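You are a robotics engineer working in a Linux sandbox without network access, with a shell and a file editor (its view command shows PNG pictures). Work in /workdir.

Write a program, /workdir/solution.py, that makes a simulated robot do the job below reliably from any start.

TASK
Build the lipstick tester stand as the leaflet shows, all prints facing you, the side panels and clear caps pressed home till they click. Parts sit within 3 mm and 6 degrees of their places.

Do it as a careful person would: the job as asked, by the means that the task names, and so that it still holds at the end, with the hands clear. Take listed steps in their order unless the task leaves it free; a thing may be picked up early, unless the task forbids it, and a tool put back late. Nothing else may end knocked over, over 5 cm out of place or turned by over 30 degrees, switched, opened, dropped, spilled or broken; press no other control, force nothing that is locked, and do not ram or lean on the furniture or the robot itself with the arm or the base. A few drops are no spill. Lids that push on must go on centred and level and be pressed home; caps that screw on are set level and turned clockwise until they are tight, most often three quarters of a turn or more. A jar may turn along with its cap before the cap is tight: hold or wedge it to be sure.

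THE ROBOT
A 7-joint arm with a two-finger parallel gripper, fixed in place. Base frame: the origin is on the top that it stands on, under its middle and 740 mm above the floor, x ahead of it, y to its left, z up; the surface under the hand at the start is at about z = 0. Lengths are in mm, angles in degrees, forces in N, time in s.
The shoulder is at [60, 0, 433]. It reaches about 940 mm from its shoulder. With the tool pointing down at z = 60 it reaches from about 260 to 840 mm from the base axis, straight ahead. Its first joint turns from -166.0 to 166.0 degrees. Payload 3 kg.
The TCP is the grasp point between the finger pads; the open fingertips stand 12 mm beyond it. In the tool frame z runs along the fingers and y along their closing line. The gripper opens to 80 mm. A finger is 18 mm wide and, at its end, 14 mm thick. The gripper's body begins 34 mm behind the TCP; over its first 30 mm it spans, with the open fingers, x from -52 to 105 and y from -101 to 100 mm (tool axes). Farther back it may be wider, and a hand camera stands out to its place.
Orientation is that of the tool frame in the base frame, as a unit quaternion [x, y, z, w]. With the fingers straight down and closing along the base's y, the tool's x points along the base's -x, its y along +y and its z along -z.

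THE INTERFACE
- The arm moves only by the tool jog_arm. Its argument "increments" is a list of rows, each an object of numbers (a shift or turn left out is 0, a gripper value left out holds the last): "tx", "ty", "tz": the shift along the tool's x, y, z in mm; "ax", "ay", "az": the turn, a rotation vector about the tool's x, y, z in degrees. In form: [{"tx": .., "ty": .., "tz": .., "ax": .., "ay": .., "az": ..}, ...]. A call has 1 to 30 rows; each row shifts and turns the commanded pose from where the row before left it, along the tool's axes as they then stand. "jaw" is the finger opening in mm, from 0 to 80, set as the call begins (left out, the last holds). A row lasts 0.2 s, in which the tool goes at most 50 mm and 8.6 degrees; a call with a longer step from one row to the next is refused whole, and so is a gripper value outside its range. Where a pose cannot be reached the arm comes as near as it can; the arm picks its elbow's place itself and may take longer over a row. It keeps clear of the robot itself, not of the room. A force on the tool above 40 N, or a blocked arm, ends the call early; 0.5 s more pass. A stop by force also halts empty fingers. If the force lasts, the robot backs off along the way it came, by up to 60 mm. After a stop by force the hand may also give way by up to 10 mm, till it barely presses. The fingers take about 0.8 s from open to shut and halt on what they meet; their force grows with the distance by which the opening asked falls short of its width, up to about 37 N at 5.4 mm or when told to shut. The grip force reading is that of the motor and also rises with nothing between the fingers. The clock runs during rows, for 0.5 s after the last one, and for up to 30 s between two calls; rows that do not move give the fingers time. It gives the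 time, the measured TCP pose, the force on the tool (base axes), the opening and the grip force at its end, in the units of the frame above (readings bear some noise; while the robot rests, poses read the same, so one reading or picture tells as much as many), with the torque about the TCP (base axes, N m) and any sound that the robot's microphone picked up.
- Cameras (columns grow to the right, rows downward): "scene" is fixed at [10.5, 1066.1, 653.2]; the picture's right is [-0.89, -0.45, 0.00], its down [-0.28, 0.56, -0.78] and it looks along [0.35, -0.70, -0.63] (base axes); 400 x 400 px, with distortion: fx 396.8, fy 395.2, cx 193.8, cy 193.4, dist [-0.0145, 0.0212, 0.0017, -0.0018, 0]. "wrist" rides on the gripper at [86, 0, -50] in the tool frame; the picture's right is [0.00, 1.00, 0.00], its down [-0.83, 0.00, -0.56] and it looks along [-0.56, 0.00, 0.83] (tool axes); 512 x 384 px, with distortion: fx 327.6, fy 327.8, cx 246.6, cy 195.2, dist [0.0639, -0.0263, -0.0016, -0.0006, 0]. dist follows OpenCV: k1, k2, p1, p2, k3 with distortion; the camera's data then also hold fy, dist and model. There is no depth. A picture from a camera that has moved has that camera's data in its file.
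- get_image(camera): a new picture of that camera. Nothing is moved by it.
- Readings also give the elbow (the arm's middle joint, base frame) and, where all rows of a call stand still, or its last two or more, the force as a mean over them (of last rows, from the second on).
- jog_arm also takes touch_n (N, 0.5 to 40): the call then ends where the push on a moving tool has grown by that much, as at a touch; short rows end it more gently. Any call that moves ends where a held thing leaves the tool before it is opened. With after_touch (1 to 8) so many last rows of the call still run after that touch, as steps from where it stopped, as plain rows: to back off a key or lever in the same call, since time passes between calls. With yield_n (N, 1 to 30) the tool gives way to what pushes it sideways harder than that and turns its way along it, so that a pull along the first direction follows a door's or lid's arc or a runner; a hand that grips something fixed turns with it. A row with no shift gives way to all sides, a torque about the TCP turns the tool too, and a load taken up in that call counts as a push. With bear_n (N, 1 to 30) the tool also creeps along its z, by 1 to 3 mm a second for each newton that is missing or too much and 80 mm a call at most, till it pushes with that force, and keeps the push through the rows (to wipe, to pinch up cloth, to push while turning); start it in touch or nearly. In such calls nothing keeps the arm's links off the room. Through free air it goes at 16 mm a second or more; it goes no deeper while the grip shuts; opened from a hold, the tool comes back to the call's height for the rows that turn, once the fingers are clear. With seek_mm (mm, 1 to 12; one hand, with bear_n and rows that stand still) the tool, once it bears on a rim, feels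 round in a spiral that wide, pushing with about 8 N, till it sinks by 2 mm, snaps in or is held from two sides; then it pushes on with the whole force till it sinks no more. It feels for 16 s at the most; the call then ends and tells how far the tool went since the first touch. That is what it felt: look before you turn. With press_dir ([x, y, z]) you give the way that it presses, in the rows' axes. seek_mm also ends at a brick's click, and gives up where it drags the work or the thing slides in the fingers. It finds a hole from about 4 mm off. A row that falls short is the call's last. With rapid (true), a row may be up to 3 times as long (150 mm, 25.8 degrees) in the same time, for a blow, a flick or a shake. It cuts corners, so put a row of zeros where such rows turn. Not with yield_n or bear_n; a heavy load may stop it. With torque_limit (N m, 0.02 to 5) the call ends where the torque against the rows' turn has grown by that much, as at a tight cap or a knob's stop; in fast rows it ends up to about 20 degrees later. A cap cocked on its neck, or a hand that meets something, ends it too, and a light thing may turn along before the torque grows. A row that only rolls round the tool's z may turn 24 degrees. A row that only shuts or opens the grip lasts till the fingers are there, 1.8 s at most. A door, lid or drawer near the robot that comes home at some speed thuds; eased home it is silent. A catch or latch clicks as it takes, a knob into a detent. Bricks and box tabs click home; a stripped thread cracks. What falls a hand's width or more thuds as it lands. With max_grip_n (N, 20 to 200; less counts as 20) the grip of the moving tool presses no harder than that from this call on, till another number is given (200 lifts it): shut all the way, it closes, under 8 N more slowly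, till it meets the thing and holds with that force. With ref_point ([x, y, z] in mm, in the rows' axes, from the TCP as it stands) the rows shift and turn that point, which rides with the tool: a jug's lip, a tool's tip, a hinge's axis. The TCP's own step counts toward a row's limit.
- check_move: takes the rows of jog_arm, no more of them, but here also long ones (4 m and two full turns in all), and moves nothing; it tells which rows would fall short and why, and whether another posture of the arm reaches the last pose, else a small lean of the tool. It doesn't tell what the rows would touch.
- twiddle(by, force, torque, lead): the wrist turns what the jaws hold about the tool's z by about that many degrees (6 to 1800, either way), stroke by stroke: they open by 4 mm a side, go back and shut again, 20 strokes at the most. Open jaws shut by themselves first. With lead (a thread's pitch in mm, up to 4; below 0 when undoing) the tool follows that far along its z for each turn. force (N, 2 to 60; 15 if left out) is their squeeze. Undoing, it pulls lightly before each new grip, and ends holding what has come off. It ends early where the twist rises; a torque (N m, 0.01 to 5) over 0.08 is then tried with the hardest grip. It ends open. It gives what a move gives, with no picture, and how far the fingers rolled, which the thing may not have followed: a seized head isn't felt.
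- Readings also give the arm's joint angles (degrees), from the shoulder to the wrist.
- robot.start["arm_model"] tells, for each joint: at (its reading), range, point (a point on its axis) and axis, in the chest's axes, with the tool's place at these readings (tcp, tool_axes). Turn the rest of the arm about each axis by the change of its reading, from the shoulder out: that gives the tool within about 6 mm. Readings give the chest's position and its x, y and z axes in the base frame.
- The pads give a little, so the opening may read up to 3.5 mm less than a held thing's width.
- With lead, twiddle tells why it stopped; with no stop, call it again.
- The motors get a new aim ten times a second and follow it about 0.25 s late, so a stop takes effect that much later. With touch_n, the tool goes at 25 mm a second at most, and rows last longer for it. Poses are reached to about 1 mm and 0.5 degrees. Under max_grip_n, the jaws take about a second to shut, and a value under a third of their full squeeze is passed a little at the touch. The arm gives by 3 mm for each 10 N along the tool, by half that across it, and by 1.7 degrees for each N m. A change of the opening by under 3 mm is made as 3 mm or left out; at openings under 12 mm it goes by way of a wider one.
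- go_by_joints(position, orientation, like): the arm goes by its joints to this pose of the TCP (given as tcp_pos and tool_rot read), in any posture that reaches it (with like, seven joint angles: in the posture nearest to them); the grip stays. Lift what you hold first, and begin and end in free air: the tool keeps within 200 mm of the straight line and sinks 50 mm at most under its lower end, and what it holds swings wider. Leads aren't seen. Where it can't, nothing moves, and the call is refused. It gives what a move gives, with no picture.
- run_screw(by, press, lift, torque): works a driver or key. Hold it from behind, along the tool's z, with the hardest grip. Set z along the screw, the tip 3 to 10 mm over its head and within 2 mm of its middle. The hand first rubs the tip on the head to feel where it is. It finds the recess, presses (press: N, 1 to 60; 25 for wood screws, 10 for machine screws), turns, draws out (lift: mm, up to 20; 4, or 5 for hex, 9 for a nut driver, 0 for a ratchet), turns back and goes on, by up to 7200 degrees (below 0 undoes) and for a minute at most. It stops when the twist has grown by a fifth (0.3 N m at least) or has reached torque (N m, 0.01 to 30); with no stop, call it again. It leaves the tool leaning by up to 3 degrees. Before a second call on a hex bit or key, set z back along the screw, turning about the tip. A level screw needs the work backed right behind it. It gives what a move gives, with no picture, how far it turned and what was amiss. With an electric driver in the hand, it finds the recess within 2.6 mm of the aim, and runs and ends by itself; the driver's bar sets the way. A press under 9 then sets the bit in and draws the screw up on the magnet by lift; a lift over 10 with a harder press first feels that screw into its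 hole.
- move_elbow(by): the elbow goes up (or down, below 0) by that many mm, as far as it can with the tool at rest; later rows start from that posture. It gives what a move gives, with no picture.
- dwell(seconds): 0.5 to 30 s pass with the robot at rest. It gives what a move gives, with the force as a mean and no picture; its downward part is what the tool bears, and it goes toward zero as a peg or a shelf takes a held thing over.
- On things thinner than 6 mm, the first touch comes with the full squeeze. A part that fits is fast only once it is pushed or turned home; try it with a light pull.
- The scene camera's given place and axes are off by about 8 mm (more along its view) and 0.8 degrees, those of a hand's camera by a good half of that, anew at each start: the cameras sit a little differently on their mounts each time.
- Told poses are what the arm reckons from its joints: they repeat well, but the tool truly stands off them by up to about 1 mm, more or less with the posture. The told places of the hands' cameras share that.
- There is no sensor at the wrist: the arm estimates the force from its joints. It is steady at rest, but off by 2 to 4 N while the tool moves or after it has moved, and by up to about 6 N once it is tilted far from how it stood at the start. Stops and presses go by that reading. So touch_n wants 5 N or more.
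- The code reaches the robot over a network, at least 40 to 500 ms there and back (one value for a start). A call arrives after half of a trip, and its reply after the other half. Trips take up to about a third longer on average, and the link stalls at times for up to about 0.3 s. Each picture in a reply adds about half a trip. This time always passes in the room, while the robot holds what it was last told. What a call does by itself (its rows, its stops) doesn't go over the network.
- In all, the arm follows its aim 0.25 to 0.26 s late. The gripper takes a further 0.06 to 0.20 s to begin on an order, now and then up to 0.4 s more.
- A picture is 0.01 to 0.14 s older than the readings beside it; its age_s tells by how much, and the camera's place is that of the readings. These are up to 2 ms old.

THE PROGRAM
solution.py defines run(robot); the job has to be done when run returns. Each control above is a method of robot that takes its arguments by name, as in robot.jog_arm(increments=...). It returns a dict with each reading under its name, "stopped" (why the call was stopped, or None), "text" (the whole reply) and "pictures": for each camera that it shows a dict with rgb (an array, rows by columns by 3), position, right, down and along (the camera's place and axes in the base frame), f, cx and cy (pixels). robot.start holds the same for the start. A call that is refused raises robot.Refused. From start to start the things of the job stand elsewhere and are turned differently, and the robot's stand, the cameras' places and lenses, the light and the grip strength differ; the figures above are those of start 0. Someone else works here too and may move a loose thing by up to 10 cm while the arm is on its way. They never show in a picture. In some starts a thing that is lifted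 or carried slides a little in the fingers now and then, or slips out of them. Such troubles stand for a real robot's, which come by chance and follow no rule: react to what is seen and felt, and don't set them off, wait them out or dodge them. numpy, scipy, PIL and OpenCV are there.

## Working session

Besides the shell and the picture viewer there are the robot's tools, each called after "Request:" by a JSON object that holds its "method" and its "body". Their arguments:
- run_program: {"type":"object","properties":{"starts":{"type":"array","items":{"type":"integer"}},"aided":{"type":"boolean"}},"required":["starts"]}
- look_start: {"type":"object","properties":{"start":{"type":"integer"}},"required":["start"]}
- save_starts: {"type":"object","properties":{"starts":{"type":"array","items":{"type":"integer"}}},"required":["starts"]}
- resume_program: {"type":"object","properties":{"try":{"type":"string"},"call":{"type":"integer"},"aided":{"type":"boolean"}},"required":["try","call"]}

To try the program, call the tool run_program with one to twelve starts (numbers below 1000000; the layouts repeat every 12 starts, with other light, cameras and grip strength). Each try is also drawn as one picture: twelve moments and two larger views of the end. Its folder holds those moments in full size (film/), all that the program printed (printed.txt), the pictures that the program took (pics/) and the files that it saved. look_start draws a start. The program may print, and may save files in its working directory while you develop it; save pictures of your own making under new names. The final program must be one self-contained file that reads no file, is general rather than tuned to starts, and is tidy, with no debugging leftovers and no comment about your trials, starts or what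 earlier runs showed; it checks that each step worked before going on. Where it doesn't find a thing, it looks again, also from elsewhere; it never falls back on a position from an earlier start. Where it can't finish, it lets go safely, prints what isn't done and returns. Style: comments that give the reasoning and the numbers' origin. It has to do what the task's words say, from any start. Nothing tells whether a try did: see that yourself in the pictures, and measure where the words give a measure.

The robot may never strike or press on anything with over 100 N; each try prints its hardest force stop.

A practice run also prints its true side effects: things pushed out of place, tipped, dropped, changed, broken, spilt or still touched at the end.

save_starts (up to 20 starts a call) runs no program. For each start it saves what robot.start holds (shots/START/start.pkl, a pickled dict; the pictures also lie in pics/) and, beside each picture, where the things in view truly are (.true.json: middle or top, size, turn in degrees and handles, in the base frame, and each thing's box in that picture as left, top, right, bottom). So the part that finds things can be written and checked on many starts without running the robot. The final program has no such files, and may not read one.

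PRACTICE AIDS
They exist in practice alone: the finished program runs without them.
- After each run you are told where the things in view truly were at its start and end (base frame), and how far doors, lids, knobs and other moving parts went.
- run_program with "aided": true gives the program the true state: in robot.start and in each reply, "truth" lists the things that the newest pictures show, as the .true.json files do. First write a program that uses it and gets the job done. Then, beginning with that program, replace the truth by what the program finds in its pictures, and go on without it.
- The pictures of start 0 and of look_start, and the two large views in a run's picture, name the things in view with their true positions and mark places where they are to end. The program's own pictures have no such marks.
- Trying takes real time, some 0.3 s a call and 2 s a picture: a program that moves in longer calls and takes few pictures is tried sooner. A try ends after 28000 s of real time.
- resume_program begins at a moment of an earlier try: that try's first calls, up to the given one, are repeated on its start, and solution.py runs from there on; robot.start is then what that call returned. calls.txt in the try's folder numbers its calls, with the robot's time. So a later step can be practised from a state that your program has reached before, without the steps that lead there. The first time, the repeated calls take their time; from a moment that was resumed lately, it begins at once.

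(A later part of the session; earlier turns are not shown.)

```bash
cd /workdir && ls && wc -l src/* && cat src/a_shapes.py
```

```text
__pycache__
build.sh
cal0.npy
cal0.py
calall.py
calib.pkl
caps.pkl
collect.py
core.py
crops.py
data.py
dev.py
ex.py
geo.py
gmm.py
kin.py
lg.py
lib0.py
m1.py
ov.py
pics
replay.py
runs
sheet.py
shots
show.py
solution.py
src
st2.py
start0
stats.pkl
stats.py
t1.py
t10.py
t11.py
t12.py
t13.py
t14.py
t15.py
t16.py
t17.py
t18.py
t19.py
t2.py
t20.py
t3.py
t4.py
t5.py
t6.py
t7.py
t8.pkl
t8.py
t9.py
tab.py
tr.sh
tracer.py
v
  290 src/a_shapes.py
  306 src/b_arm.py
  161 src/c_plan.py
  335 src/d_eyes.py
  330 src/e_scout.py
  308 src/f_job.py
 1730 total
"""Build the lipstick tester stand as its leaflet shows.

The hand camera is first calibrated on the plinth. Every part is then found by
its colours, measured by fitting its outline, picked with a grasp that also
suits its place, measured again in the fingers, felt into its seat and checked.
A part that was moved or dropped is simply looked for again.

Units are mm, degrees and N. A pose is a 4 x 4 matrix in the base frame. Each
part's own frame has its origin under its middle, z up and its print facing -y.
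"""
import heapq
from collections import namedtuple
from functools import cached_property

import cv2
import numpy as np
from scipy.ndimage import gaussian_filter1d
from scipy.spatial.transform import Rotation


# ------------------------------------------------------------------ geometry

X, Y, Z = np.eye(3)


def shift(x=0.0, y=0.0, z=0.0):
    T = np.eye(4)
    T[:3, 3] = x, y, z
    return T


def turn(axis, degrees):
    return rigid(Rotation.from_euler(axis, degrees, degrees=True).as_matrix())


def rigid(R, p=(0, 0, 0)):
    T = shift(*p)
    T[:3, :3] = R
    return T


def twist(v):
    """The pose for a shift v[:3] and a rotation vector v[3:]."""
    return rigid(cv2.Rodrigues(np.radians(v[3:6]))[0], v[:3])


def twists(v):
    """The same for a stack of them."""
    T = np.tile(np.eye(4), (len(v), 1, 1))
    T[:, :3, :3], T[:, :3, 3] = Rotation.from_rotvec(v[:, 3:], degrees=True).as_matrix(), v[:, :3]
    return T


def untwist(T):
    return np.r_[T[:3, 3], Rotation.from_matrix(T[:3, :3]).as_rotvec(degrees=True)]


def inv(T):
    return np.linalg.inv(T)


def apply(T, points):
    """Points moved by one pose, or by each of a stack of poses."""
    moved = np.asarray(points) @ np.swapaxes(T[..., :3, :3], -1, -2)
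    return moved + (T[:3, 3] if T.ndim == 2 else T[:, None, :3, 3])


def norm(v):
    return np.sqrt(np.sum(np.square(v), axis=-1))


def unit(v):
    return v / np.maximum(norm(v), 1e-9)[..., None]


def heading(v):
    return np.degrees(np.arctan2(v[1], v[0]))


def angle(a, b):
    return np.degrees(np.arccos(np.clip(unit(a) @ unit(b), -1, 1)))


def raised(T, height):
    return shift(z=height) @ T


def hand_down(yaw, lean=0.0):
    """Tool axes, fingers down, the camera looking towards `yaw`. A positive
    lean swings the fingertips that way too, and so lowers the camera."""
    return turn('z', yaw) @ turn('y', 180 - lean)


# -------------------------------------------------------------------- shapes

def spread(half, step):
    """A column of values across -1..1: the middles of pieces of 2 * half at most `step` long."""
    count = int(np.ceil(2 * half / step))
    return (2 * np.arange(count)[:, None] + 1) / count - 1


class Solid(namedtuple('Solid', 'round centre half colour')):
    """A box, or a cylinder along z."""

    def distance(self, points):
        d = np.abs(points - self.centre.astype(points.dtype))
        x, y, z = (d[..., i] for i in range(3))
        z = z - self.half[2]
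        if self.round:
            x = y = np.hypot(x, y) - self.half[0]
            outside = np.hypot(np.maximum(x, 0), np.maximum(z, 0))
        else:
            x, y = x - self.half[0], y - self.half[1]
            outside = np.sqrt(sum(np.maximum(c, 0) ** 2 for c in (x, y, z)))
        return outside + np.minimum(np.maximum(np.maximum(x, y), z), 0)

    def skin(self, step):
        """Points about `step` apart on the surface, edges included."""
        x, y, z = (np.linspace(-1, 1, int(np.ceil(2 * h / step)) + 1) for h in self.half)
        if self.round:
            a = np.linspace(0, 2 * np.pi, max(8, int(6.3 * self.half[0] / step)), endpoint=False)
            grid = np.array([(np.cos(t), np.sin(t), h) for t in a for h in z] + [(0, 0, -1), (0, 0, 1)])
        else:
            grid = np.stack(np.meshgrid(x, y, z), -1).reshape(-1, 3)
            grid = grid[np.abs(grid).max(1) == 1]
        return self.centre + grid * self.half

    def patches(self, step):
        """The surface cut into patches: their middles, and their normals scaled by their areas."""
        cuts = [spread(h, step) for h in self.half]
        if self.round:
            radius, a = self.half[0], np.pi * spread(np.pi * self.half[0], min(step, 0.8 * self.half[0]))
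            ring = np.cos(a) * X + np.sin(a) * Y
            side = np.vstack([ring + z * Z for z in cuts[2]])
            faces = [(side, side * (X + Y), 4 * np.pi * radius * self.half[2])]
            faces += [(np.vstack([0.7 * ring[::2], 0 * Z]) + end * Z, end * Z, np.pi * radius ** 2) for end in (-1, 1)]
        else:
            faces = [(np.array([i * u + j * v + end * w for i in cuts[k - 2] for j in cuts[k - 1]]), end * w,
                      4 * (self.half @ u) * (self.half @ v))
                     for k, (u, v, w) in enumerate(((Y, Z, X), (Z, X, Y), (X, Y, Z))) for end in (-1, 1)]
        return (self.centre + np.vstack([p for p, _, _ in faces]) * self.half,
                np.vstack([np.broadcast_to(n, p.shape) * area / len(p) for p, n, area in faces]))

    def edges(self, eye, step):
        """Points on the edges, and on a cylinder's flanks as seen from `eye`, with their tangents."""
        if self.round:
            a = np.pi * spread(np.pi * self.half[0], step)
            lines = [(np.cos(a) * X + np.sin(a) * Y + end * Z, np.cos(a) * Y - np.sin(a) * X) for end in (-1, 1)]
            eye = (eye - self.centre)[:2]
            wide = np.arccos(min(self.half[0] / norm(eye), 1))
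            lines += [(np.cos(a) * X + np.sin(a) * Y + spread(self.half[2], step) * Z, Z)
                      for a in np.radians(heading(eye)) + [-wide, wide]]
        else:
            lines = [(spread(self.half @ u, step) * u + i * v + j * w, u)
                     for u, v, w in ((X, Y, Z), (Y, Z, X), (Z, X, Y)) for i in (-1, 1) for j in (-1, 1)]
        return (self.centre + np.vstack([p for p, _ in lines]) * self.half,
                np.vstack([np.broadcast_to(t, p.shape) for p, t in lines]))

    def span(self, eye, rays):
        """Where the lines eye + t * ray enter and leave; enter > leave for a miss."""
        eye = eye - self.centre
        safe = np.where(np.abs(rays) < 1e-9, 1e-9, rays)
        a, b = (-self.half - eye) / safe, (self.half - eye) / safe
        enter, leave = np.minimum(a, b), np.maximum(a, b)
        if not self.round:
            return enter.max(-1), leave.min(-1)
        flat = np.sum(safe[..., :2] ** 2, -1)
        middle = -(safe[..., :2] @ eye[:2]) / flat
        square = middle ** 2 - (eye[:2] @ eye[:2] - self.half[0] ** 2) / flat
        reach = np.where(square > 0, np.sqrt(np.abs(square)), -1e9)
        return np.maximum(enter[..., 2], middle - reach), np.minimum(leave[..., 2], middle + reach)


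def box(x, y, z, colour=''):
    """Each of x, y and z is a range, or a width about zero."""
    spans = np.array([s if np.ndim(s) else (-s / 2, s / 2) for s in (x, y, z)], float)
    return Solid(False, spans.mean(1), np.diff(spans)[:, 0] / 2, colour)


def rod(diameter, z, colour='', x=0.0, y=0.0):
    across = np.array([-diameter, diameter]) / 2
    return box(x + across, y + across, z, colour)._replace(round=True)


# The kit, measured on rectified close-ups from the calibrated hand camera.
SHADES = ('violet', 'cocoa', 'sand', 'ruby', 'coral', 'peony')
SHAPES = {
    'plinth': [box(286.6, 143.6, (0, 20), 'any')],
    'panel': [box(6, 100, (0, 26), 'maroon'), box(6, (0, 50), (0, 62), 'maroon'),
              box(6, (-36, -20), (0, 48), 'maroon'), box(6, (20, 36), (0, 84), 'maroon')],
    'white': [box(216, 34, (0, 18))],
    'grey': [box(216, 34, (0, 18))],
    'cap': [rod(20.7, (0, 43.8), 'clear')],
    'pot': [rod(40, (0.3, 44), 'teal'), rod(41, (44, 54), 'white')],
    'card': [box(170, 3, (0, 200), 'white')],
    'tray': [box(197, 147, (0, 18))],
    'rack': [box(188, (-68, 130), (0, 26))],
    'leaflet': [box(423, (0, 4), (0, 303), 'white')],
    'easel': [box(423, (70, 230), (0, 130))],
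    'mount': [box((-190, 146), (-131, 213), (60, 100)), rod(270, (0, 60))],
    'column': [rod(165, (100, 500))],
    'pole': [rod(80, (100, 1200))],
    # Keep-outs: the shop's goods beside the kit's patch, and all that is not yet surveyed.
    'goods': [box((0, 400), 900, (0, 140))],
    'sign': [box((0, 400), (0, 400), (0, 320))],
    'unseen': [box(4000, 4000, (-50, 0))],
}
KEEP_OUTS = ('easel', 'goods', 'sign', 'unseen')
SHAPES.update({shade: [rod(20.6, (0, 36), shade), rod(15.9, (36, 56), 'gold'), rod(12, (56, 72), shade)]
               for shade in SHADES})
# Prints and holes, as skins that only the camera cares about. The sides of the
# plinth and the bars mirror the table, so that their tops alone show their colour.
MARKS = {
    'plinth': [box(286.6, 143.6, (19.9, 20.01), 'black')],
    'card': [box(170, (-1.6, -1.5), (0, 145), 'pink'), box(170, (-1.6, -1.5), (145, 200))],
    'tray': [rod(22.5, (18, 18.1), 'hole', 51.5 * (i - 1.5), 51.5 * (j - 1)) for i in range(4) for j in range(3)],
}
MARKS.update({bar: [box(216, 34, (18, 18.1), bar)] + [rod(22.4, (18.1, 18.2), 'hole', x) for x in (-54, 0, 54)]
              for bar in ('white', 'grey')})
MARKS.update({shade: [rod(12.2, (65, 76), 'any')] for shade in SHADES})  # the tip is cut aslant


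class Thing:
    def __init__(self, kind, pose, margin=0.0):
        self.kind, self.pose = kind, pose
        self.solids = SHAPES[kind]
        self.looks = self.solids + MARKS.get(kind, [])
        self.coloured = [s for s in self.looks if s.colour not in ('', 'any')]
        self.margin = margin  # how much more room it needs, being less well known
        self.seat = None  # its place on the stand, once it is there
        self.home = False  # if it has clicked there, where it has to
        self.sure = False  # if it is known which way round it is
        self.askew = False  # if it leans on something
        self.steady = False  # if it has been missed, but turned out not to have moved
        self.mishaps = 0
        self.round = self.solids[0].round
        self.height = max(s.centre[2] + s.half[2] for s in self.solids)

    def skin(self, step=10):
        return np.vstack([s.skin(step) for s in self.solids])

    def middle(self):
        return apply(self.pose, [0, 0, self.height / 2])

    def upright(self):
        return self.pose[2, 2] > 0.9

    def hit(self, eye, rays):
        """For each ray, how far it goes to the thing, and the solid that it meets."""
        back = inv(self.pose)
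        spans = np.array([s.span(apply(back, eye), rays @ back[:3, :3].T) for s in self.looks])
        depth = np.where((spans[:, 0] < spans[:, 1]) & (spans[:, 0] > 0), spans[:, 0], np.inf)
        return depth.min(0), depth.argmin(0)

    def distance(self, points):
        local = apply(inv(self.pose).astype(points.dtype), points)
        return np.min([s.distance(local) for s in self.solids], axis=0) - self.margin


# The hand in the tool frame, from the given figures and pictures of its sides:
# palm, body, the block opposite the camera, the camera and its stalk.
HAND = np.vstack([
    box(38, 196, (-40, -34)).skin(9), box(46, 206, (-60, -44)).skin(14),
    box(60, 206, (-115, -75)).skin(25), box((-54, -30), 34, (-82, -45)).skin(9),
    apply(shift(94, 0, -66) @ turn('y', -34), box(26, 30, 26).skin(9)),
    apply(shift(55, 0, -85) @ turn('y', -25), box(60, 10, 10).skin(10)),
    box(88, (-92, 60), (-165, -115)).skin(28)])
FINGER = np.vstack([box(18, (0, 14), (-8, 12)).skin(5), box(20, (6, 22), (-18, -14)).skin(7),
                    box(21, (12, 27), (-34, -23)).skin(7)])


def fingers(opening):
    one = FINGER + [0, opening / 2, 0]
    return np.vstack([one, one * [1, -1, 1]])


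def room_around(points, things, enough=30.0):
    """For each of a stack of point sets, its least distance to the things."""
    points = points.astype(np.float32)
    room = np.full(len(points), enough)
    for thing in things:
        corners = apply(thing.pose, thing.skin(1e3))
        pad = enough + thing.margin + 0.1 * thing.solids[0].half[0] * thing.round
        low, high = corners.min(0) - pad, corners.max(0) + pad
        near = points[..., 2] < high[2]
        for i in range(2):
            near &= (points[..., i] > low[i]) & (points[..., i] < high[i])
        if near.any():
            np.minimum.at(room, np.nonzero(near)[0], thing.distance(points[near]))
    return room
```

```bash
cd /workdir && cat src/b_arm.py
```

```text
# ---------------------------------------------------------------- kinematics

class Kinematics:
    """The arm as robot.start describes it. Joint angles are in degrees, and
    every method takes a stack of them, to weigh many candidates at once."""

    def __init__(self, start):
        model = start['arm_model']
        chest = shift(*start['chest position'])
        self.at = np.array(model['at'])
        self.low, self.high = np.array(model['range']).T
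        self.points = apply(chest, model['point'])
        self.axes = unit(np.array(model['axis']))
        tool_axes = Rotation.from_matrix(np.array(model['tool_axes']).T).as_matrix()
        self.tool = chest @ rigid(tool_axes, model['tcp'])
        self.shoulder = self.points[0]

    def forward(self, q):
        """The tool's poses, and a point and the direction of each joint's axis."""
        R, t = np.tile(np.eye(3), (len(q), 1, 1)), np.zeros((len(q), 3))
        points, axes = [], []
        for point, axis, change in zip(self.points, self.axes, np.radians(q - self.at).T):
            points.append(R @ point + t)
            axes.append(R @ axis)
            K, change = np.cross(np.eye(3), axis), change[:, None, None]
            R = R @ (np.eye(3) + np.sin(change) * K + (1 - np.cos(change)) * (K @ K))
            t = points[-1] - R @ point
        T = np.tile(np.eye(4), (len(q), 1, 1))
        T[:, :3, :3], T[:, :3, 3] = R, t
        return T @ self.tool, np.stack(points, 1), np.stack(axes, 1)

    def solve(self, goals, q, rounds=14, settle=False):
        """Damped least squares from the postures q. To `settle` is to use the spare
        freedom to keep the elbow up and the joints off their limits. Gives q and if it fits."""
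        q = np.array(np.broadcast_to(q, (len(goals), 7)))
        for k in range(rounds + 1):
            T, points, axes = self.forward(q)
            spin = Rotation.from_matrix(goals[:, :3, :3] @ T[:, :3, :3].transpose(0, 2, 1))
            miss = np.hstack([(goals - T)[:, :3, 3] / 300, spin.as_rotvec()])
            if k == rounds:
                return q, norm(miss) < 0.002
            J = np.concatenate([np.cross(axes, T[:, None, :3, 3] - points) / 300, axes], 2)
            pull = np.maximum(self.low + 15 - q, 0) - np.maximum(q - self.high + 15, 0)
            weight = (pull != 0) * 1.0
            pull[:, 2], weight[:, 2] = -q[:, 2], 0.1
            weight *= 0.03 * 0.7 ** k if settle and k < rounds - 5 else 0
            damping = 1e-5 + 0.1 * np.sum(miss ** 2, 1)
            normal = J @ J.transpose(0, 2, 1) + (weight + damping[:, None])[:, None] * np.eye(7)
            want = J @ miss[..., None] + (weight * np.radians(pull))[..., None]
            step = np.degrees(np.linalg.solve(normal, want)[..., 0])
            step *= np.minimum(1, 30 / (np.abs(step).max(1) + 1e-9))[:, None]
            q = np.clip(q + step, self.low + 0.5, self.high - 0.5)

    def postures(self, goals):
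        """The easiest posture for each goal and its strain, infinite if there
        is none. Wrist bent either way and straight are tried in turn."""
        best, strain = np.zeros((len(goals), 7)), np.full(len(goals), np.inf)
        wrists = goals[:, :3, 3] - 207 * goals[:, :3, 2] - self.shoulder
        within = norm(wrists) < 808  # the links from the shoulder to there add up to this
        for swing, bend in ((0, 0), (-25, 70), (25, -70), (0, 140), (0, -140)):
            todo = np.nonzero((strain > 3) & within)[0]
            if not len(todo):
                break
            q = np.tile([0.0, 25, swing, 115, bend, 40, 0], (len(todo), 1))
            q[:, 0] = heading(wrists[todo].T) - swing
            rest = inv(self.forward(q)[0]) @ goals[todo]
            roll = np.degrees(np.arctan2(rest[:, 1, 0] - rest[:, 0, 1], rest[:, 0, 0] + rest[:, 1, 1]))
            lowest = (self.low[6] + self.high[6]) / 2 - 180
            q[:, 6] = (roll - lowest) % 360 + lowest
            q, fits = self.solve(goals[todo], q, 30, settle=True)
            new = np.where(fits, self.strain(q), np.inf)
            better = new < strain[todo]
            best[todo[better]], strain[todo[better]] = q[better], new[better]
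        return best, strain

    def strain(self, q):
        """Grows near a joint's limit, with a swung elbow and with a straight one."""
        spare = np.minimum(q - self.low, self.high - q)
        spare[:, 3] = np.minimum(spare[:, 3], 0.6 * np.abs(q[:, 3] - 27))
        return np.sum(np.maximum(1 - spare / 15, 0) ** 2, 1) * 8 + np.abs(q[:, 2]) / 25 + (q[:, 4] / 100) ** 2


# -------------------------------------------------------------------- motion

class Trouble(Exception):
    """A step did not work out; the caller looks again and tries anew."""


class NoWay(Trouble):
    """There is no room for a move, which therefore was not begun."""


class Lost(Trouble):
    """A thing is not where it should be; `places` are where to look for it."""

    def __init__(self, thing, *places):
        super().__init__(f'the {thing.kind} is not where it should be')
        self.thing, self.places = thing, places or [thing.middle()]


class Arm:
    """Moves the tool, keeping clear of `things`."""

    def __init__(self, robot):
        self.robot = robot
        self.kin = Kinematics(robot.start)
        self.things = [Thing('mount', shift(), 4), Thing('pole', shift(-150, 180)),
                       Thing('column', shift(*self.kin.shoulder[:2]), 10)]
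        self.held = self.hold = None  # the thing in the fingers, and its pose in the tool frame
        self.grip = 0.0  # the opening with which it was taken
        self.random = np.random.default_rng(0)
        self.clicked = False  # set by a click, cleared by whoever listens for one
        self.reply = robot.start
        self.take(robot.start)
        self.aim = self.pose

    def take(self, reply):
        """Note a reply's readings, and raise the alarm if the fingers have shut on nothing."""
        self.reply, before = reply, np.array(self.reply['tcp_pos'])
        self.pose = rigid(Rotation.from_quat(reply['tool_rot']).as_matrix(), reply['tcp_pos'])
        self.q = np.array(reply['joint angles'])
        self.width = reply['width']
        self.clicked |= any(sound in str(reply.get('heard')) for sound in ('snap', 'click'))
        if self.held and (self.width < 0.4 * self.grip or 'left the tool' in str(reply['stopped'])):
            thing, self.held, self.aim = self.held, None, self.pose
            raise Lost(thing, (before + self.pose[:3, 3]) / 2, before)
        return reply

    def obstacles(self, but=()):
        return [t for t in self.things if t is not self.held and t not in but]

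    def bodies(self, but=()):
        """The obstacles that are really there, and so can hide something."""
        return [t for t in self.obstacles(but) if t.kind not in KEEP_OUTS]

    def hand_room(self, poses, opening, but=(), enough=30.0):
        """Room around the hand. The fingertips may come right down to the table."""
        body, tips = apply(poses, HAND), apply(poses, fingers(opening))
        room = room_around(np.hstack([body, tips]), self.obstacles(but), enough)
        room = np.minimum(room, 2 * body[..., 2].min(1))
        return np.where(tips[..., 2].min(1) < 0, -1, room)

    def link_room(self, q):
        """Room around the forearm and wrist, as balls 62 mm in radius (they
        bulge by 75 mm along the sixth axis), and between hand and upper arm."""
        T, joints, axes = self.kin.forward(q)
        elbow, wrist, flange = joints[:, 3], joints[:, 5], joints[:, 6]
        balls = [elbow + (wrist - elbow) * s for s in np.linspace(0, 1, 7)]
        balls += [wrist + 75 * axes[:, 5], wrist + 65 * axes[:, 5] + (elbow - wrist) / 4]
        balls = np.stack(balls + [flange - back * T[:, :3, 2] for back in (60, 107, 135)], 1)
        outer = [t for t in self.obstacles() if t.kind != 'column']
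        room = np.minimum(room_around(balls, outer, 100.0), balls[..., 2].min(1)) - 62
        upper = np.stack([joints[:, 1] + (elbow - joints[:, 1]) * s for s in (0.2, 0.5, 0.8)], 1)
        gaps = norm(apply(T, HAND[::12])[:, :, None] - upper[:, None])
        return np.minimum(room, gaps.min((1, 2)) - 85)

    def path_room(self, q):
        """Room at each posture of a free move, for the load too."""
        poses = self.kin.forward(q)[0]
        points = [HAND[::2], fingers(self.width)[::2]]
        if self.held:
            points.append(apply(self.hold, self.held.skin(12)))
        points = apply(poses, np.vstack(points))
        room = np.minimum(room_around(points, self.obstacles()), points[..., 2].min(1))
        return np.minimum(room, self.link_room(q))

    def jog(self, goals, step=30.0, still=0, **options):
        """Go through the poses in straight lines, then stand for `still` rows."""
        rows, here = [], self.aim
        for goal in np.reshape(goals, (-1, 4, 4)):
            way = untwist(inv(here) @ goal)
            count = int(np.ceil(max(norm(way[:3]) / step, norm(way[3:]) / 7, 1e-6)))
            stops = [twist(way * k / count) for k in range(count + 1)]
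            rows += [untwist(inv(a) @ b) for a, b in zip(stops, stops[1:])]
            here = goal
        rows += [np.zeros(6)] * still
        rows = [dict(zip(('tx', 'ty', 'tz', 'ax', 'ay', 'az'), map(float, row))) for row in rows]
        for first in range(0, len(rows), 30):
            if self.take(self.robot.jog_arm(increments=rows[first:first + 30], **options))['stopped']:
                break
        feeling = self.reply['stopped'] or 'bear_n' in options or 'yield_n' in options
        self.aim = self.pose if feeling or not self.is_at(here, 2.5) else here
        return self.reply

    def is_at(self, goal, within):
        miss = untwist(inv(self.pose) @ goal)
        return norm(miss[:3]) < within and norm(miss[3:]) < within

    def line(self, goal, step=30.0, **options):
        """Go straight to a pose. After a press the robot's own aim lies deeper
        than the tool, by an untold amount, which a second try makes up."""
        for _ in range(2):
            if self.jog(goal, step, **options)['stopped']:
                break
            if self.is_at(goal, 2.5):
                return
        raise Trouble(f"a move fell short ({self.reply['stopped']})")

    def jaws(self, opening, still=1, **options):
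        return self.jog(self.aim, still=still, jaw=float(opening), **options)

    def swing(self, q, longest=50.0):
        """Go to the posture q by the joints. Over a long leg the robot may
        choose a way of its own, so no joint turns by more than `longest`."""
        for stop in np.linspace(self.q, q, int(np.abs(q - self.q).max() / longest) + 2)[1:]:
            goal = self.kin.forward(stop[None])[0][0]
            try:
                self.take(self.robot.go_by_joints(
                    position=goal[:3, 3].tolist(), like=stop.tolist(),
                    orientation=Rotation.from_matrix(goal[:3, :3]).as_quat().tolist()))
            except self.robot.Refused as refusal:
                if longest < 10:
                    raise Trouble(f'a move was refused ({refusal})') from None
                self.swing(stop, longest / 2)
            self.aim = self.pose
            if self.reply['stopped'] or not self.is_at(goal, 6):
                raise Trouble(f"a move fell short ({self.reply['stopped']})")

    def column(self, pose, q):
        """Heights straight above a pose that the arm can rise to, with their postures."""
        heights = np.array([0, 20, 45, 75, 110, 150, 200, 260.0])
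        above, fits = self.kin.solve(np.array([raised(pose, h) for h in heights]), q)
        above[0], fits[0] = q, True
        room = self.path_room(above)
        fits[1:] &= (room[1:] >= min(room[0], 10) - 3) & (np.abs(np.diff(above, axis=0)).max(1) < 35)
        good = np.logical_and.accumulate(fits)
        good &= room >= min(room[good].max(), 10)
        return heights[good], above[good]

    def is_free(self, a, b, room_a, room_b):
        """If the joints can go straight from a to b, with 20 mm of room except
        near tighter ends, and within what go_by_joints allows the tool."""
        q = np.linspace(a, b, int(np.abs(b - a).max() / 2.5) + 5)
        tcp = self.kin.forward(q)[0][:, :3, 3]
        if (tcp[:, 2].min() < min(tcp[0, 2], tcp[-1, 2]) - 35
                or norm(tcp - np.linspace(tcp[0], tcp[-1], len(q))).max() > 150):
            return False
        need = np.minimum(20, np.minimum(room_a - 2 + 0.2 * norm(tcp - tcp[0]),
                                         room_b - 2 + 0.2 * norm(tcp - tcp[-1])))
        return all((self.path_room(q[k::4]) >= need[k::4]).all() for k in (2, 0, 1, 3))

    def detours(self, q, other):
        """Random roomy postures: some a little above q, some on the way from
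        it to a high posture in which the tool is over all on the table."""
        pose = self.kin.forward(q[None])[0][0]
        steps = self.random.normal([0, 0, 90, 0, 0, 0], [70, 70, 50, 8, 8, 8], (30, 6))
        steps[:8, 2:] = 5, 0, 0, 0  # level ones lead out from under something
        close, fits = self.kin.solve(np.array([shift(*s[:3]) @ pose @ twist(s * [0, 0, 0, 1, 1, 1])
                                               for s in steps]), q)
        between = q + (other - q) * self.random.uniform(-0.1, 0.5, (15, 1))
        high = np.array([[b[0] + b[2], -10, 0, 130, 0, 60, b[6] + b[4]] for b in between])
        far = between + (high - between) * self.random.uniform(0.2, 1, (15, 1))
        vias = np.clip(np.vstack([close[fits], far]), self.kin.low + 3, self.kin.high - 3)
        return vias[self.path_room(vias) > 20.5]

    def route(self, goal, q_goal, tries=3):
        """A free way: straight up, across by the joints, and straight down.
        Low ways come first, so that a load has least far to fall. It is the
        shortest path through a few postures, each leg tested only when needed."""
        lifts, first = self.column(self.pose, self.q)
        drops, last = self.column(goal, q_goal)
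        nodes = np.vstack([first, last, self.detours(self.q, q_goal), self.detours(q_goal, self.q)])
        room, z = self.path_room(nodes), self.kin.forward(nodes)[0][:, 2, 3]
        queue, done = [(lift, i, (i,)) for i, lift in enumerate(lifts)], set()
        for _ in range(6000):
            if not queue:
                break
            cost, i, path = heapq.heappop(queue)
            if i < 0:
                return lifts[path[0]], nodes[list(path)]
            j = path[max(len(path) - 2, 0)]
            if i in done or (j != i and not self.is_free(nodes[j], nodes[i], room[j], room[i])):
                continue
            done.add(i)
            if 0 <= i - len(first) < len(last):
                heapq.heappush(queue, (cost + drops[i - len(first)], -1, path))
            for k in set(range(len(first), len(nodes))) - done:
                leg = 150 + np.abs(nodes[k] - nodes[i]).max() + 0.3 * (z[i] + z[k])
                heapq.heappush(queue, (cost + leg, k, path + (k,)))
        if not tries:
            raise NoWay('there is no free way')
        return self.route(goal, q_goal, tries - 1)

    def travel(self, goal, q_goal=None):
        """Go to a pose in free air."""
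        if q_goal is None:
            q, strain = self.kin.postures(goal[None])
            if not np.isfinite(strain[0]):
                raise NoWay('a pose is out of reach')
            q_goal = q[0]
        near = np.abs(q_goal - self.q).max() < 25
        if near:
            room = self.path_room(np.linspace(self.q, q_goal, 8))
            near = room.min() > min(room[0], room[-1], 14) - 1
        if not near:
            for _ in range(3):  # on the way up the robot picks its own posture
                lift, stops = self.route(goal, q_goal)
                if lift:
                    self.line(raised(self.pose, lift))
                if np.abs(stops[0] - self.q).max() < 12:
                    break
            for q in stops[1:]:
                self.swing(q)
        self.line(goal)
```

```bash
cd /workdir && cat src/c_plan.py
```

```text
# ------------------------------------------------------------------ grasping

# pose: of the tool in the part's frame; width: of the part there; cost: 0 for the best hold.
Grasp = namedtuple('Grasp', 'pose width cost')
# Where the tool is to be, the arm's posture at the start of its last straight
# stretch, that start, and the finger opening that fits in there.
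Stance = namedtuple('Stance', 'cost pose q start opening')
NO_STANCE = Stance(np.inf, None, None, None, None)


def tip_depth(lean):
    """How far the lowest corner of a leaning finger (18 mm wide) is under the TCP."""
    return 12.7 * abs(np.cos(np.radians(lean))) + 9 * abs(np.sin(np.radians(lean)))


def round_grasps(thing):
    """Side grasps; a lean of 0 is from the part's top. Those near 45 degrees
    suit a part both lying and standing, so they can turn it upright."""
    radius = thing.solids[0].half[0]
    for lean in (0, 10, -10, 20, -20, 30, -30, 38, -38, 45, -45):
        if thing.kind in SHADES:  # by the sleeve, since the palm must clear the tip
            height, width = 37 + tip_depth(lean), 16
        else:
            height, width = thing.height - 14, 2 * radius
        yield Grasp(shift(z=height) @ hand_down(0, lean), width, (lean / 25) ** 2)
    for lean in (45, 50, 70, 90, -90, -110, -135):
        back = max(0, tip_depth(90 - lean) + 1 - radius) * np.sign(lean)  # tips off the table
        height = {'cap': 28, 'pot': 34}.get(thing.kind, 31) if abs(lean) < 60 else 22
        yield Grasp(shift(-back, 0, height) @ hand_down(0, lean), 2 * radius, 1 + (abs(lean) - 45) / 45)
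    if thing.kind in SHADES:  # with the very fingertips, for the last millimetres of the arm's reach
        yield Grasp(shift(-8, 0, 51) @ hand_down(0, 43), 16, 8)
    if thing.kind == 'cap':  # by its ends, to fetch it from beside something
        for lean in (0, 25, -25):
            yield Grasp(shift(radius - 1 - tip_depth(lean), 0, 22) @ turn('y', -90) @ hand_down(0, lean)
                        @ turn('y', -lean) @ turn('z', 90) @ turn('y', lean), 44, 3)


def flat_grasps(thing):
    """Grasps across the part's thickness, from above."""
    for side in (1, -1):
        for lean in (0, 10, -10, 20, -20, 30, -30):
            cost = (lean / 20) ** 2
            if thing.kind == 'panel':  # on the tall half, but near the middle
                yield Grasp(shift(0, 9, 56 + abs(lean) / 7) @ hand_down(90 * side, lean), 6, cost)
            elif thing.kind == 'card':  # off the middle, so that the camera sees down one edge
                if lean <= 0:
                    yield Grasp(shift(-28 * side, 0, 182 - lean / 6) @ hand_down(90 - 90 * side, lean), 3, cost)
            elif abs(lean) <= 20:
                for along, tips in ((0, 2), (27, 2), (-27, 2), (0, 9)):  # a shallow hold lifts the palm
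                    yield Grasp(shift(along, 0, tip_depth(lean) + tips) @ hand_down(90 - 90 * side, lean),
                                34, cost + abs(along) / 12 + (tips - 2) / 3)


def grasps_for(thing):
    return list(round_grasps(thing) if thing.round else flat_grasps(thing))


def lying(point, yaw, thing):
    """The pose of a round part on its side, its top towards `yaw`."""
    return (shift(point[0], point[1], thing.solids[0].half[0]) @ turn('z', yaw) @ turn('y', 90)
            @ shift(z=-thing.height / 2))


class Planner:
    """Chooses grasps that have room and can be reached at both ends of a move."""

    def __init__(self, arm, scout):
        self.arm, self.scout = arm, scout

    def stances(self, thing, poses, grasps, rise=None, but=()):
        """For each pose of the thing and each grasp, the best stance. To pick,
        the tool comes along its axis; to set down, from `rise` mm above."""
        index, tools = [], []
        for i, pose in enumerate(poses):
            spins = [0] if not thing.round else range(0, 360, 15) if abs(pose[2, 2]) > 0.7 else [0, 180]
            spun = pose @ np.array([turn('z', spin) for spin in spins])
            for j, grasp in enumerate(grasps):
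                steep = [T for T in spun @ grasp.pose if T[2, 2] < -0.6 and abs(T[2, 1]) < 0.3]
                tools += steep
                index += [(i, j)] * len(steep)
        best = [[NO_STANCE] * len(grasps) for _ in poses]
        if not tools:
            return best
        index, tools = np.array(index), np.array(tools)
        starts = shift(z=rise) @ tools if rise else tools @ shift(z=-55)
        widths = np.array([grasps[j].width for j in index[:, 1]])
        cost, opening = np.full(len(tools), np.inf), widths + 0.0
        for gap, penalty in ((12, 0), (6, 1.5)):  # the fingers open less where it is tight
            for width in set(widths):
                todo = np.nonzero((widths == width) & (cost > penalty))[0]
                room = np.full(len(todo), 12.0)
                for path in (tools, (tools + starts) / 2, starts, raised(tools, 25)):
                    live = room > 1
                    if live.any():
                        room[live] = np.minimum(room[live], self.arm.hand_room(
                            path[todo[live]], max(width + gap, 14), (thing, *but), 12.0))
                new = np.where(room > 1, ((12 - room) / 3.5) ** 2 + penalty, np.inf)
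                opening[todo[new < cost[todo]]] = max(width + gap, 14)
                cost[todo] = np.minimum(cost[todo], new)
        live = np.nonzero(np.isfinite(cost))[0]
        if len(live):
            kin = self.arm.kin
            q, strain = kin.postures(tools[live])
            q_start, fits = kin.solve(starts[live], q)
            fits &= np.isfinite(strain) & (np.abs(q_start - q).max(1) < 40)
            fits &= np.minimum(self.arm.link_room(q), self.arm.link_room(q_start)) > 8
            total = cost[live] + (strain + kin.strain(q_start)) / 2
            for k in np.nonzero(fits)[0]:
                n = live[k]
                i, j = index[n]
                if total[k] < best[i][j].cost:
                    best[i][j] = Stance(total[k], tools[n], q_start[k], starts[n], opening[n])
        return best

    def ease(self, thing, but):
        """The cost of the best way to pick a thing up, were the things `but` gone."""
        grasps = grasps_for(thing)
        return min(g.cost + s.cost for g, s in zip(grasps, self.stances(thing, [thing.pose], grasps, but=but)[0]))

    def spots(self, thing):
        """Free places on the table in front of the stand, the roomiest first."""
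        grid = apply(self.scout.plinth.pose, [(x, y, 12) for x in range(-260, 181, 40) for y in range(-390, -119, 30)])
        reach = norm(grid[:, :2] - self.arm.kin.shoulder[:2])
        grid = grid[(reach > 330) & (reach < 640) & (self.scout.inland(grid) > 90)]  # it might roll
        room = room_around(grid[:, None], self.arm.obstacles([thing]), 130.0)
        chosen = []
        for k in np.argsort(-room):
            if room[k] > 22 + thing.height / 2 and all(norm(grid[k] - c) > 70 for c in chosen):
                chosen.append(grid[k])
        return chosen[:5]

    def plan(self, thing, seat, rise, but, limit):
        """The grasp, the stance to pick in, and where to set the thing down: its
        seat or, if that costs over `limit`, a place from where it is better to take."""
        grasps = grasps_for(thing)
        own = np.array([g.cost for g in grasps])
        picks = self.stances(thing, [thing.pose], grasps)[0]
        taking = own + [s.cost for s in picks]
        seating = np.array([s.cost for s in self.stances(thing, [seat], grasps, rise, but)[0]])
        j = np.argmin(taking + seating)
        cost, choice = taking[j] + seating[j] if limit > 0 else np.inf, (grasps[j], picks[j], seat)
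        if cost > limit and thing.round:
            spots = self.spots(thing)
            rests = [shift(*spot[:2]) for spot in spots]
            rests += [lying(spot, yaw, thing) for spot in spots for yaw in range(0, 360, 30)]
            if rests and np.isfinite(taking).any() and np.isfinite(seating).any():
                now, then = (np.nonzero(np.isfinite(c))[0] for c in (taking, seating))
                resting = self.stances(thing, rests, [grasps[k] for k in now], 35)
                again = self.stances(thing, rests, [grasps[k] for k in then])
                for rest, down, up in zip(rests, resting, again):
                    first = taking[now] + [s.cost for s in down]
                    second = own[then] + seating[then] + [s.cost for s in up]
                    total = 0.5 * first.min() + second.min() + 3
                    if total < cost:
                        j = now[first.argmin()]
                        cost, choice = total, (grasps[j], picks[j], rest)
        if not np.isfinite(cost):
            raise NoWay(f'no grasp of the {thing.kind} has room')
        return choice
```

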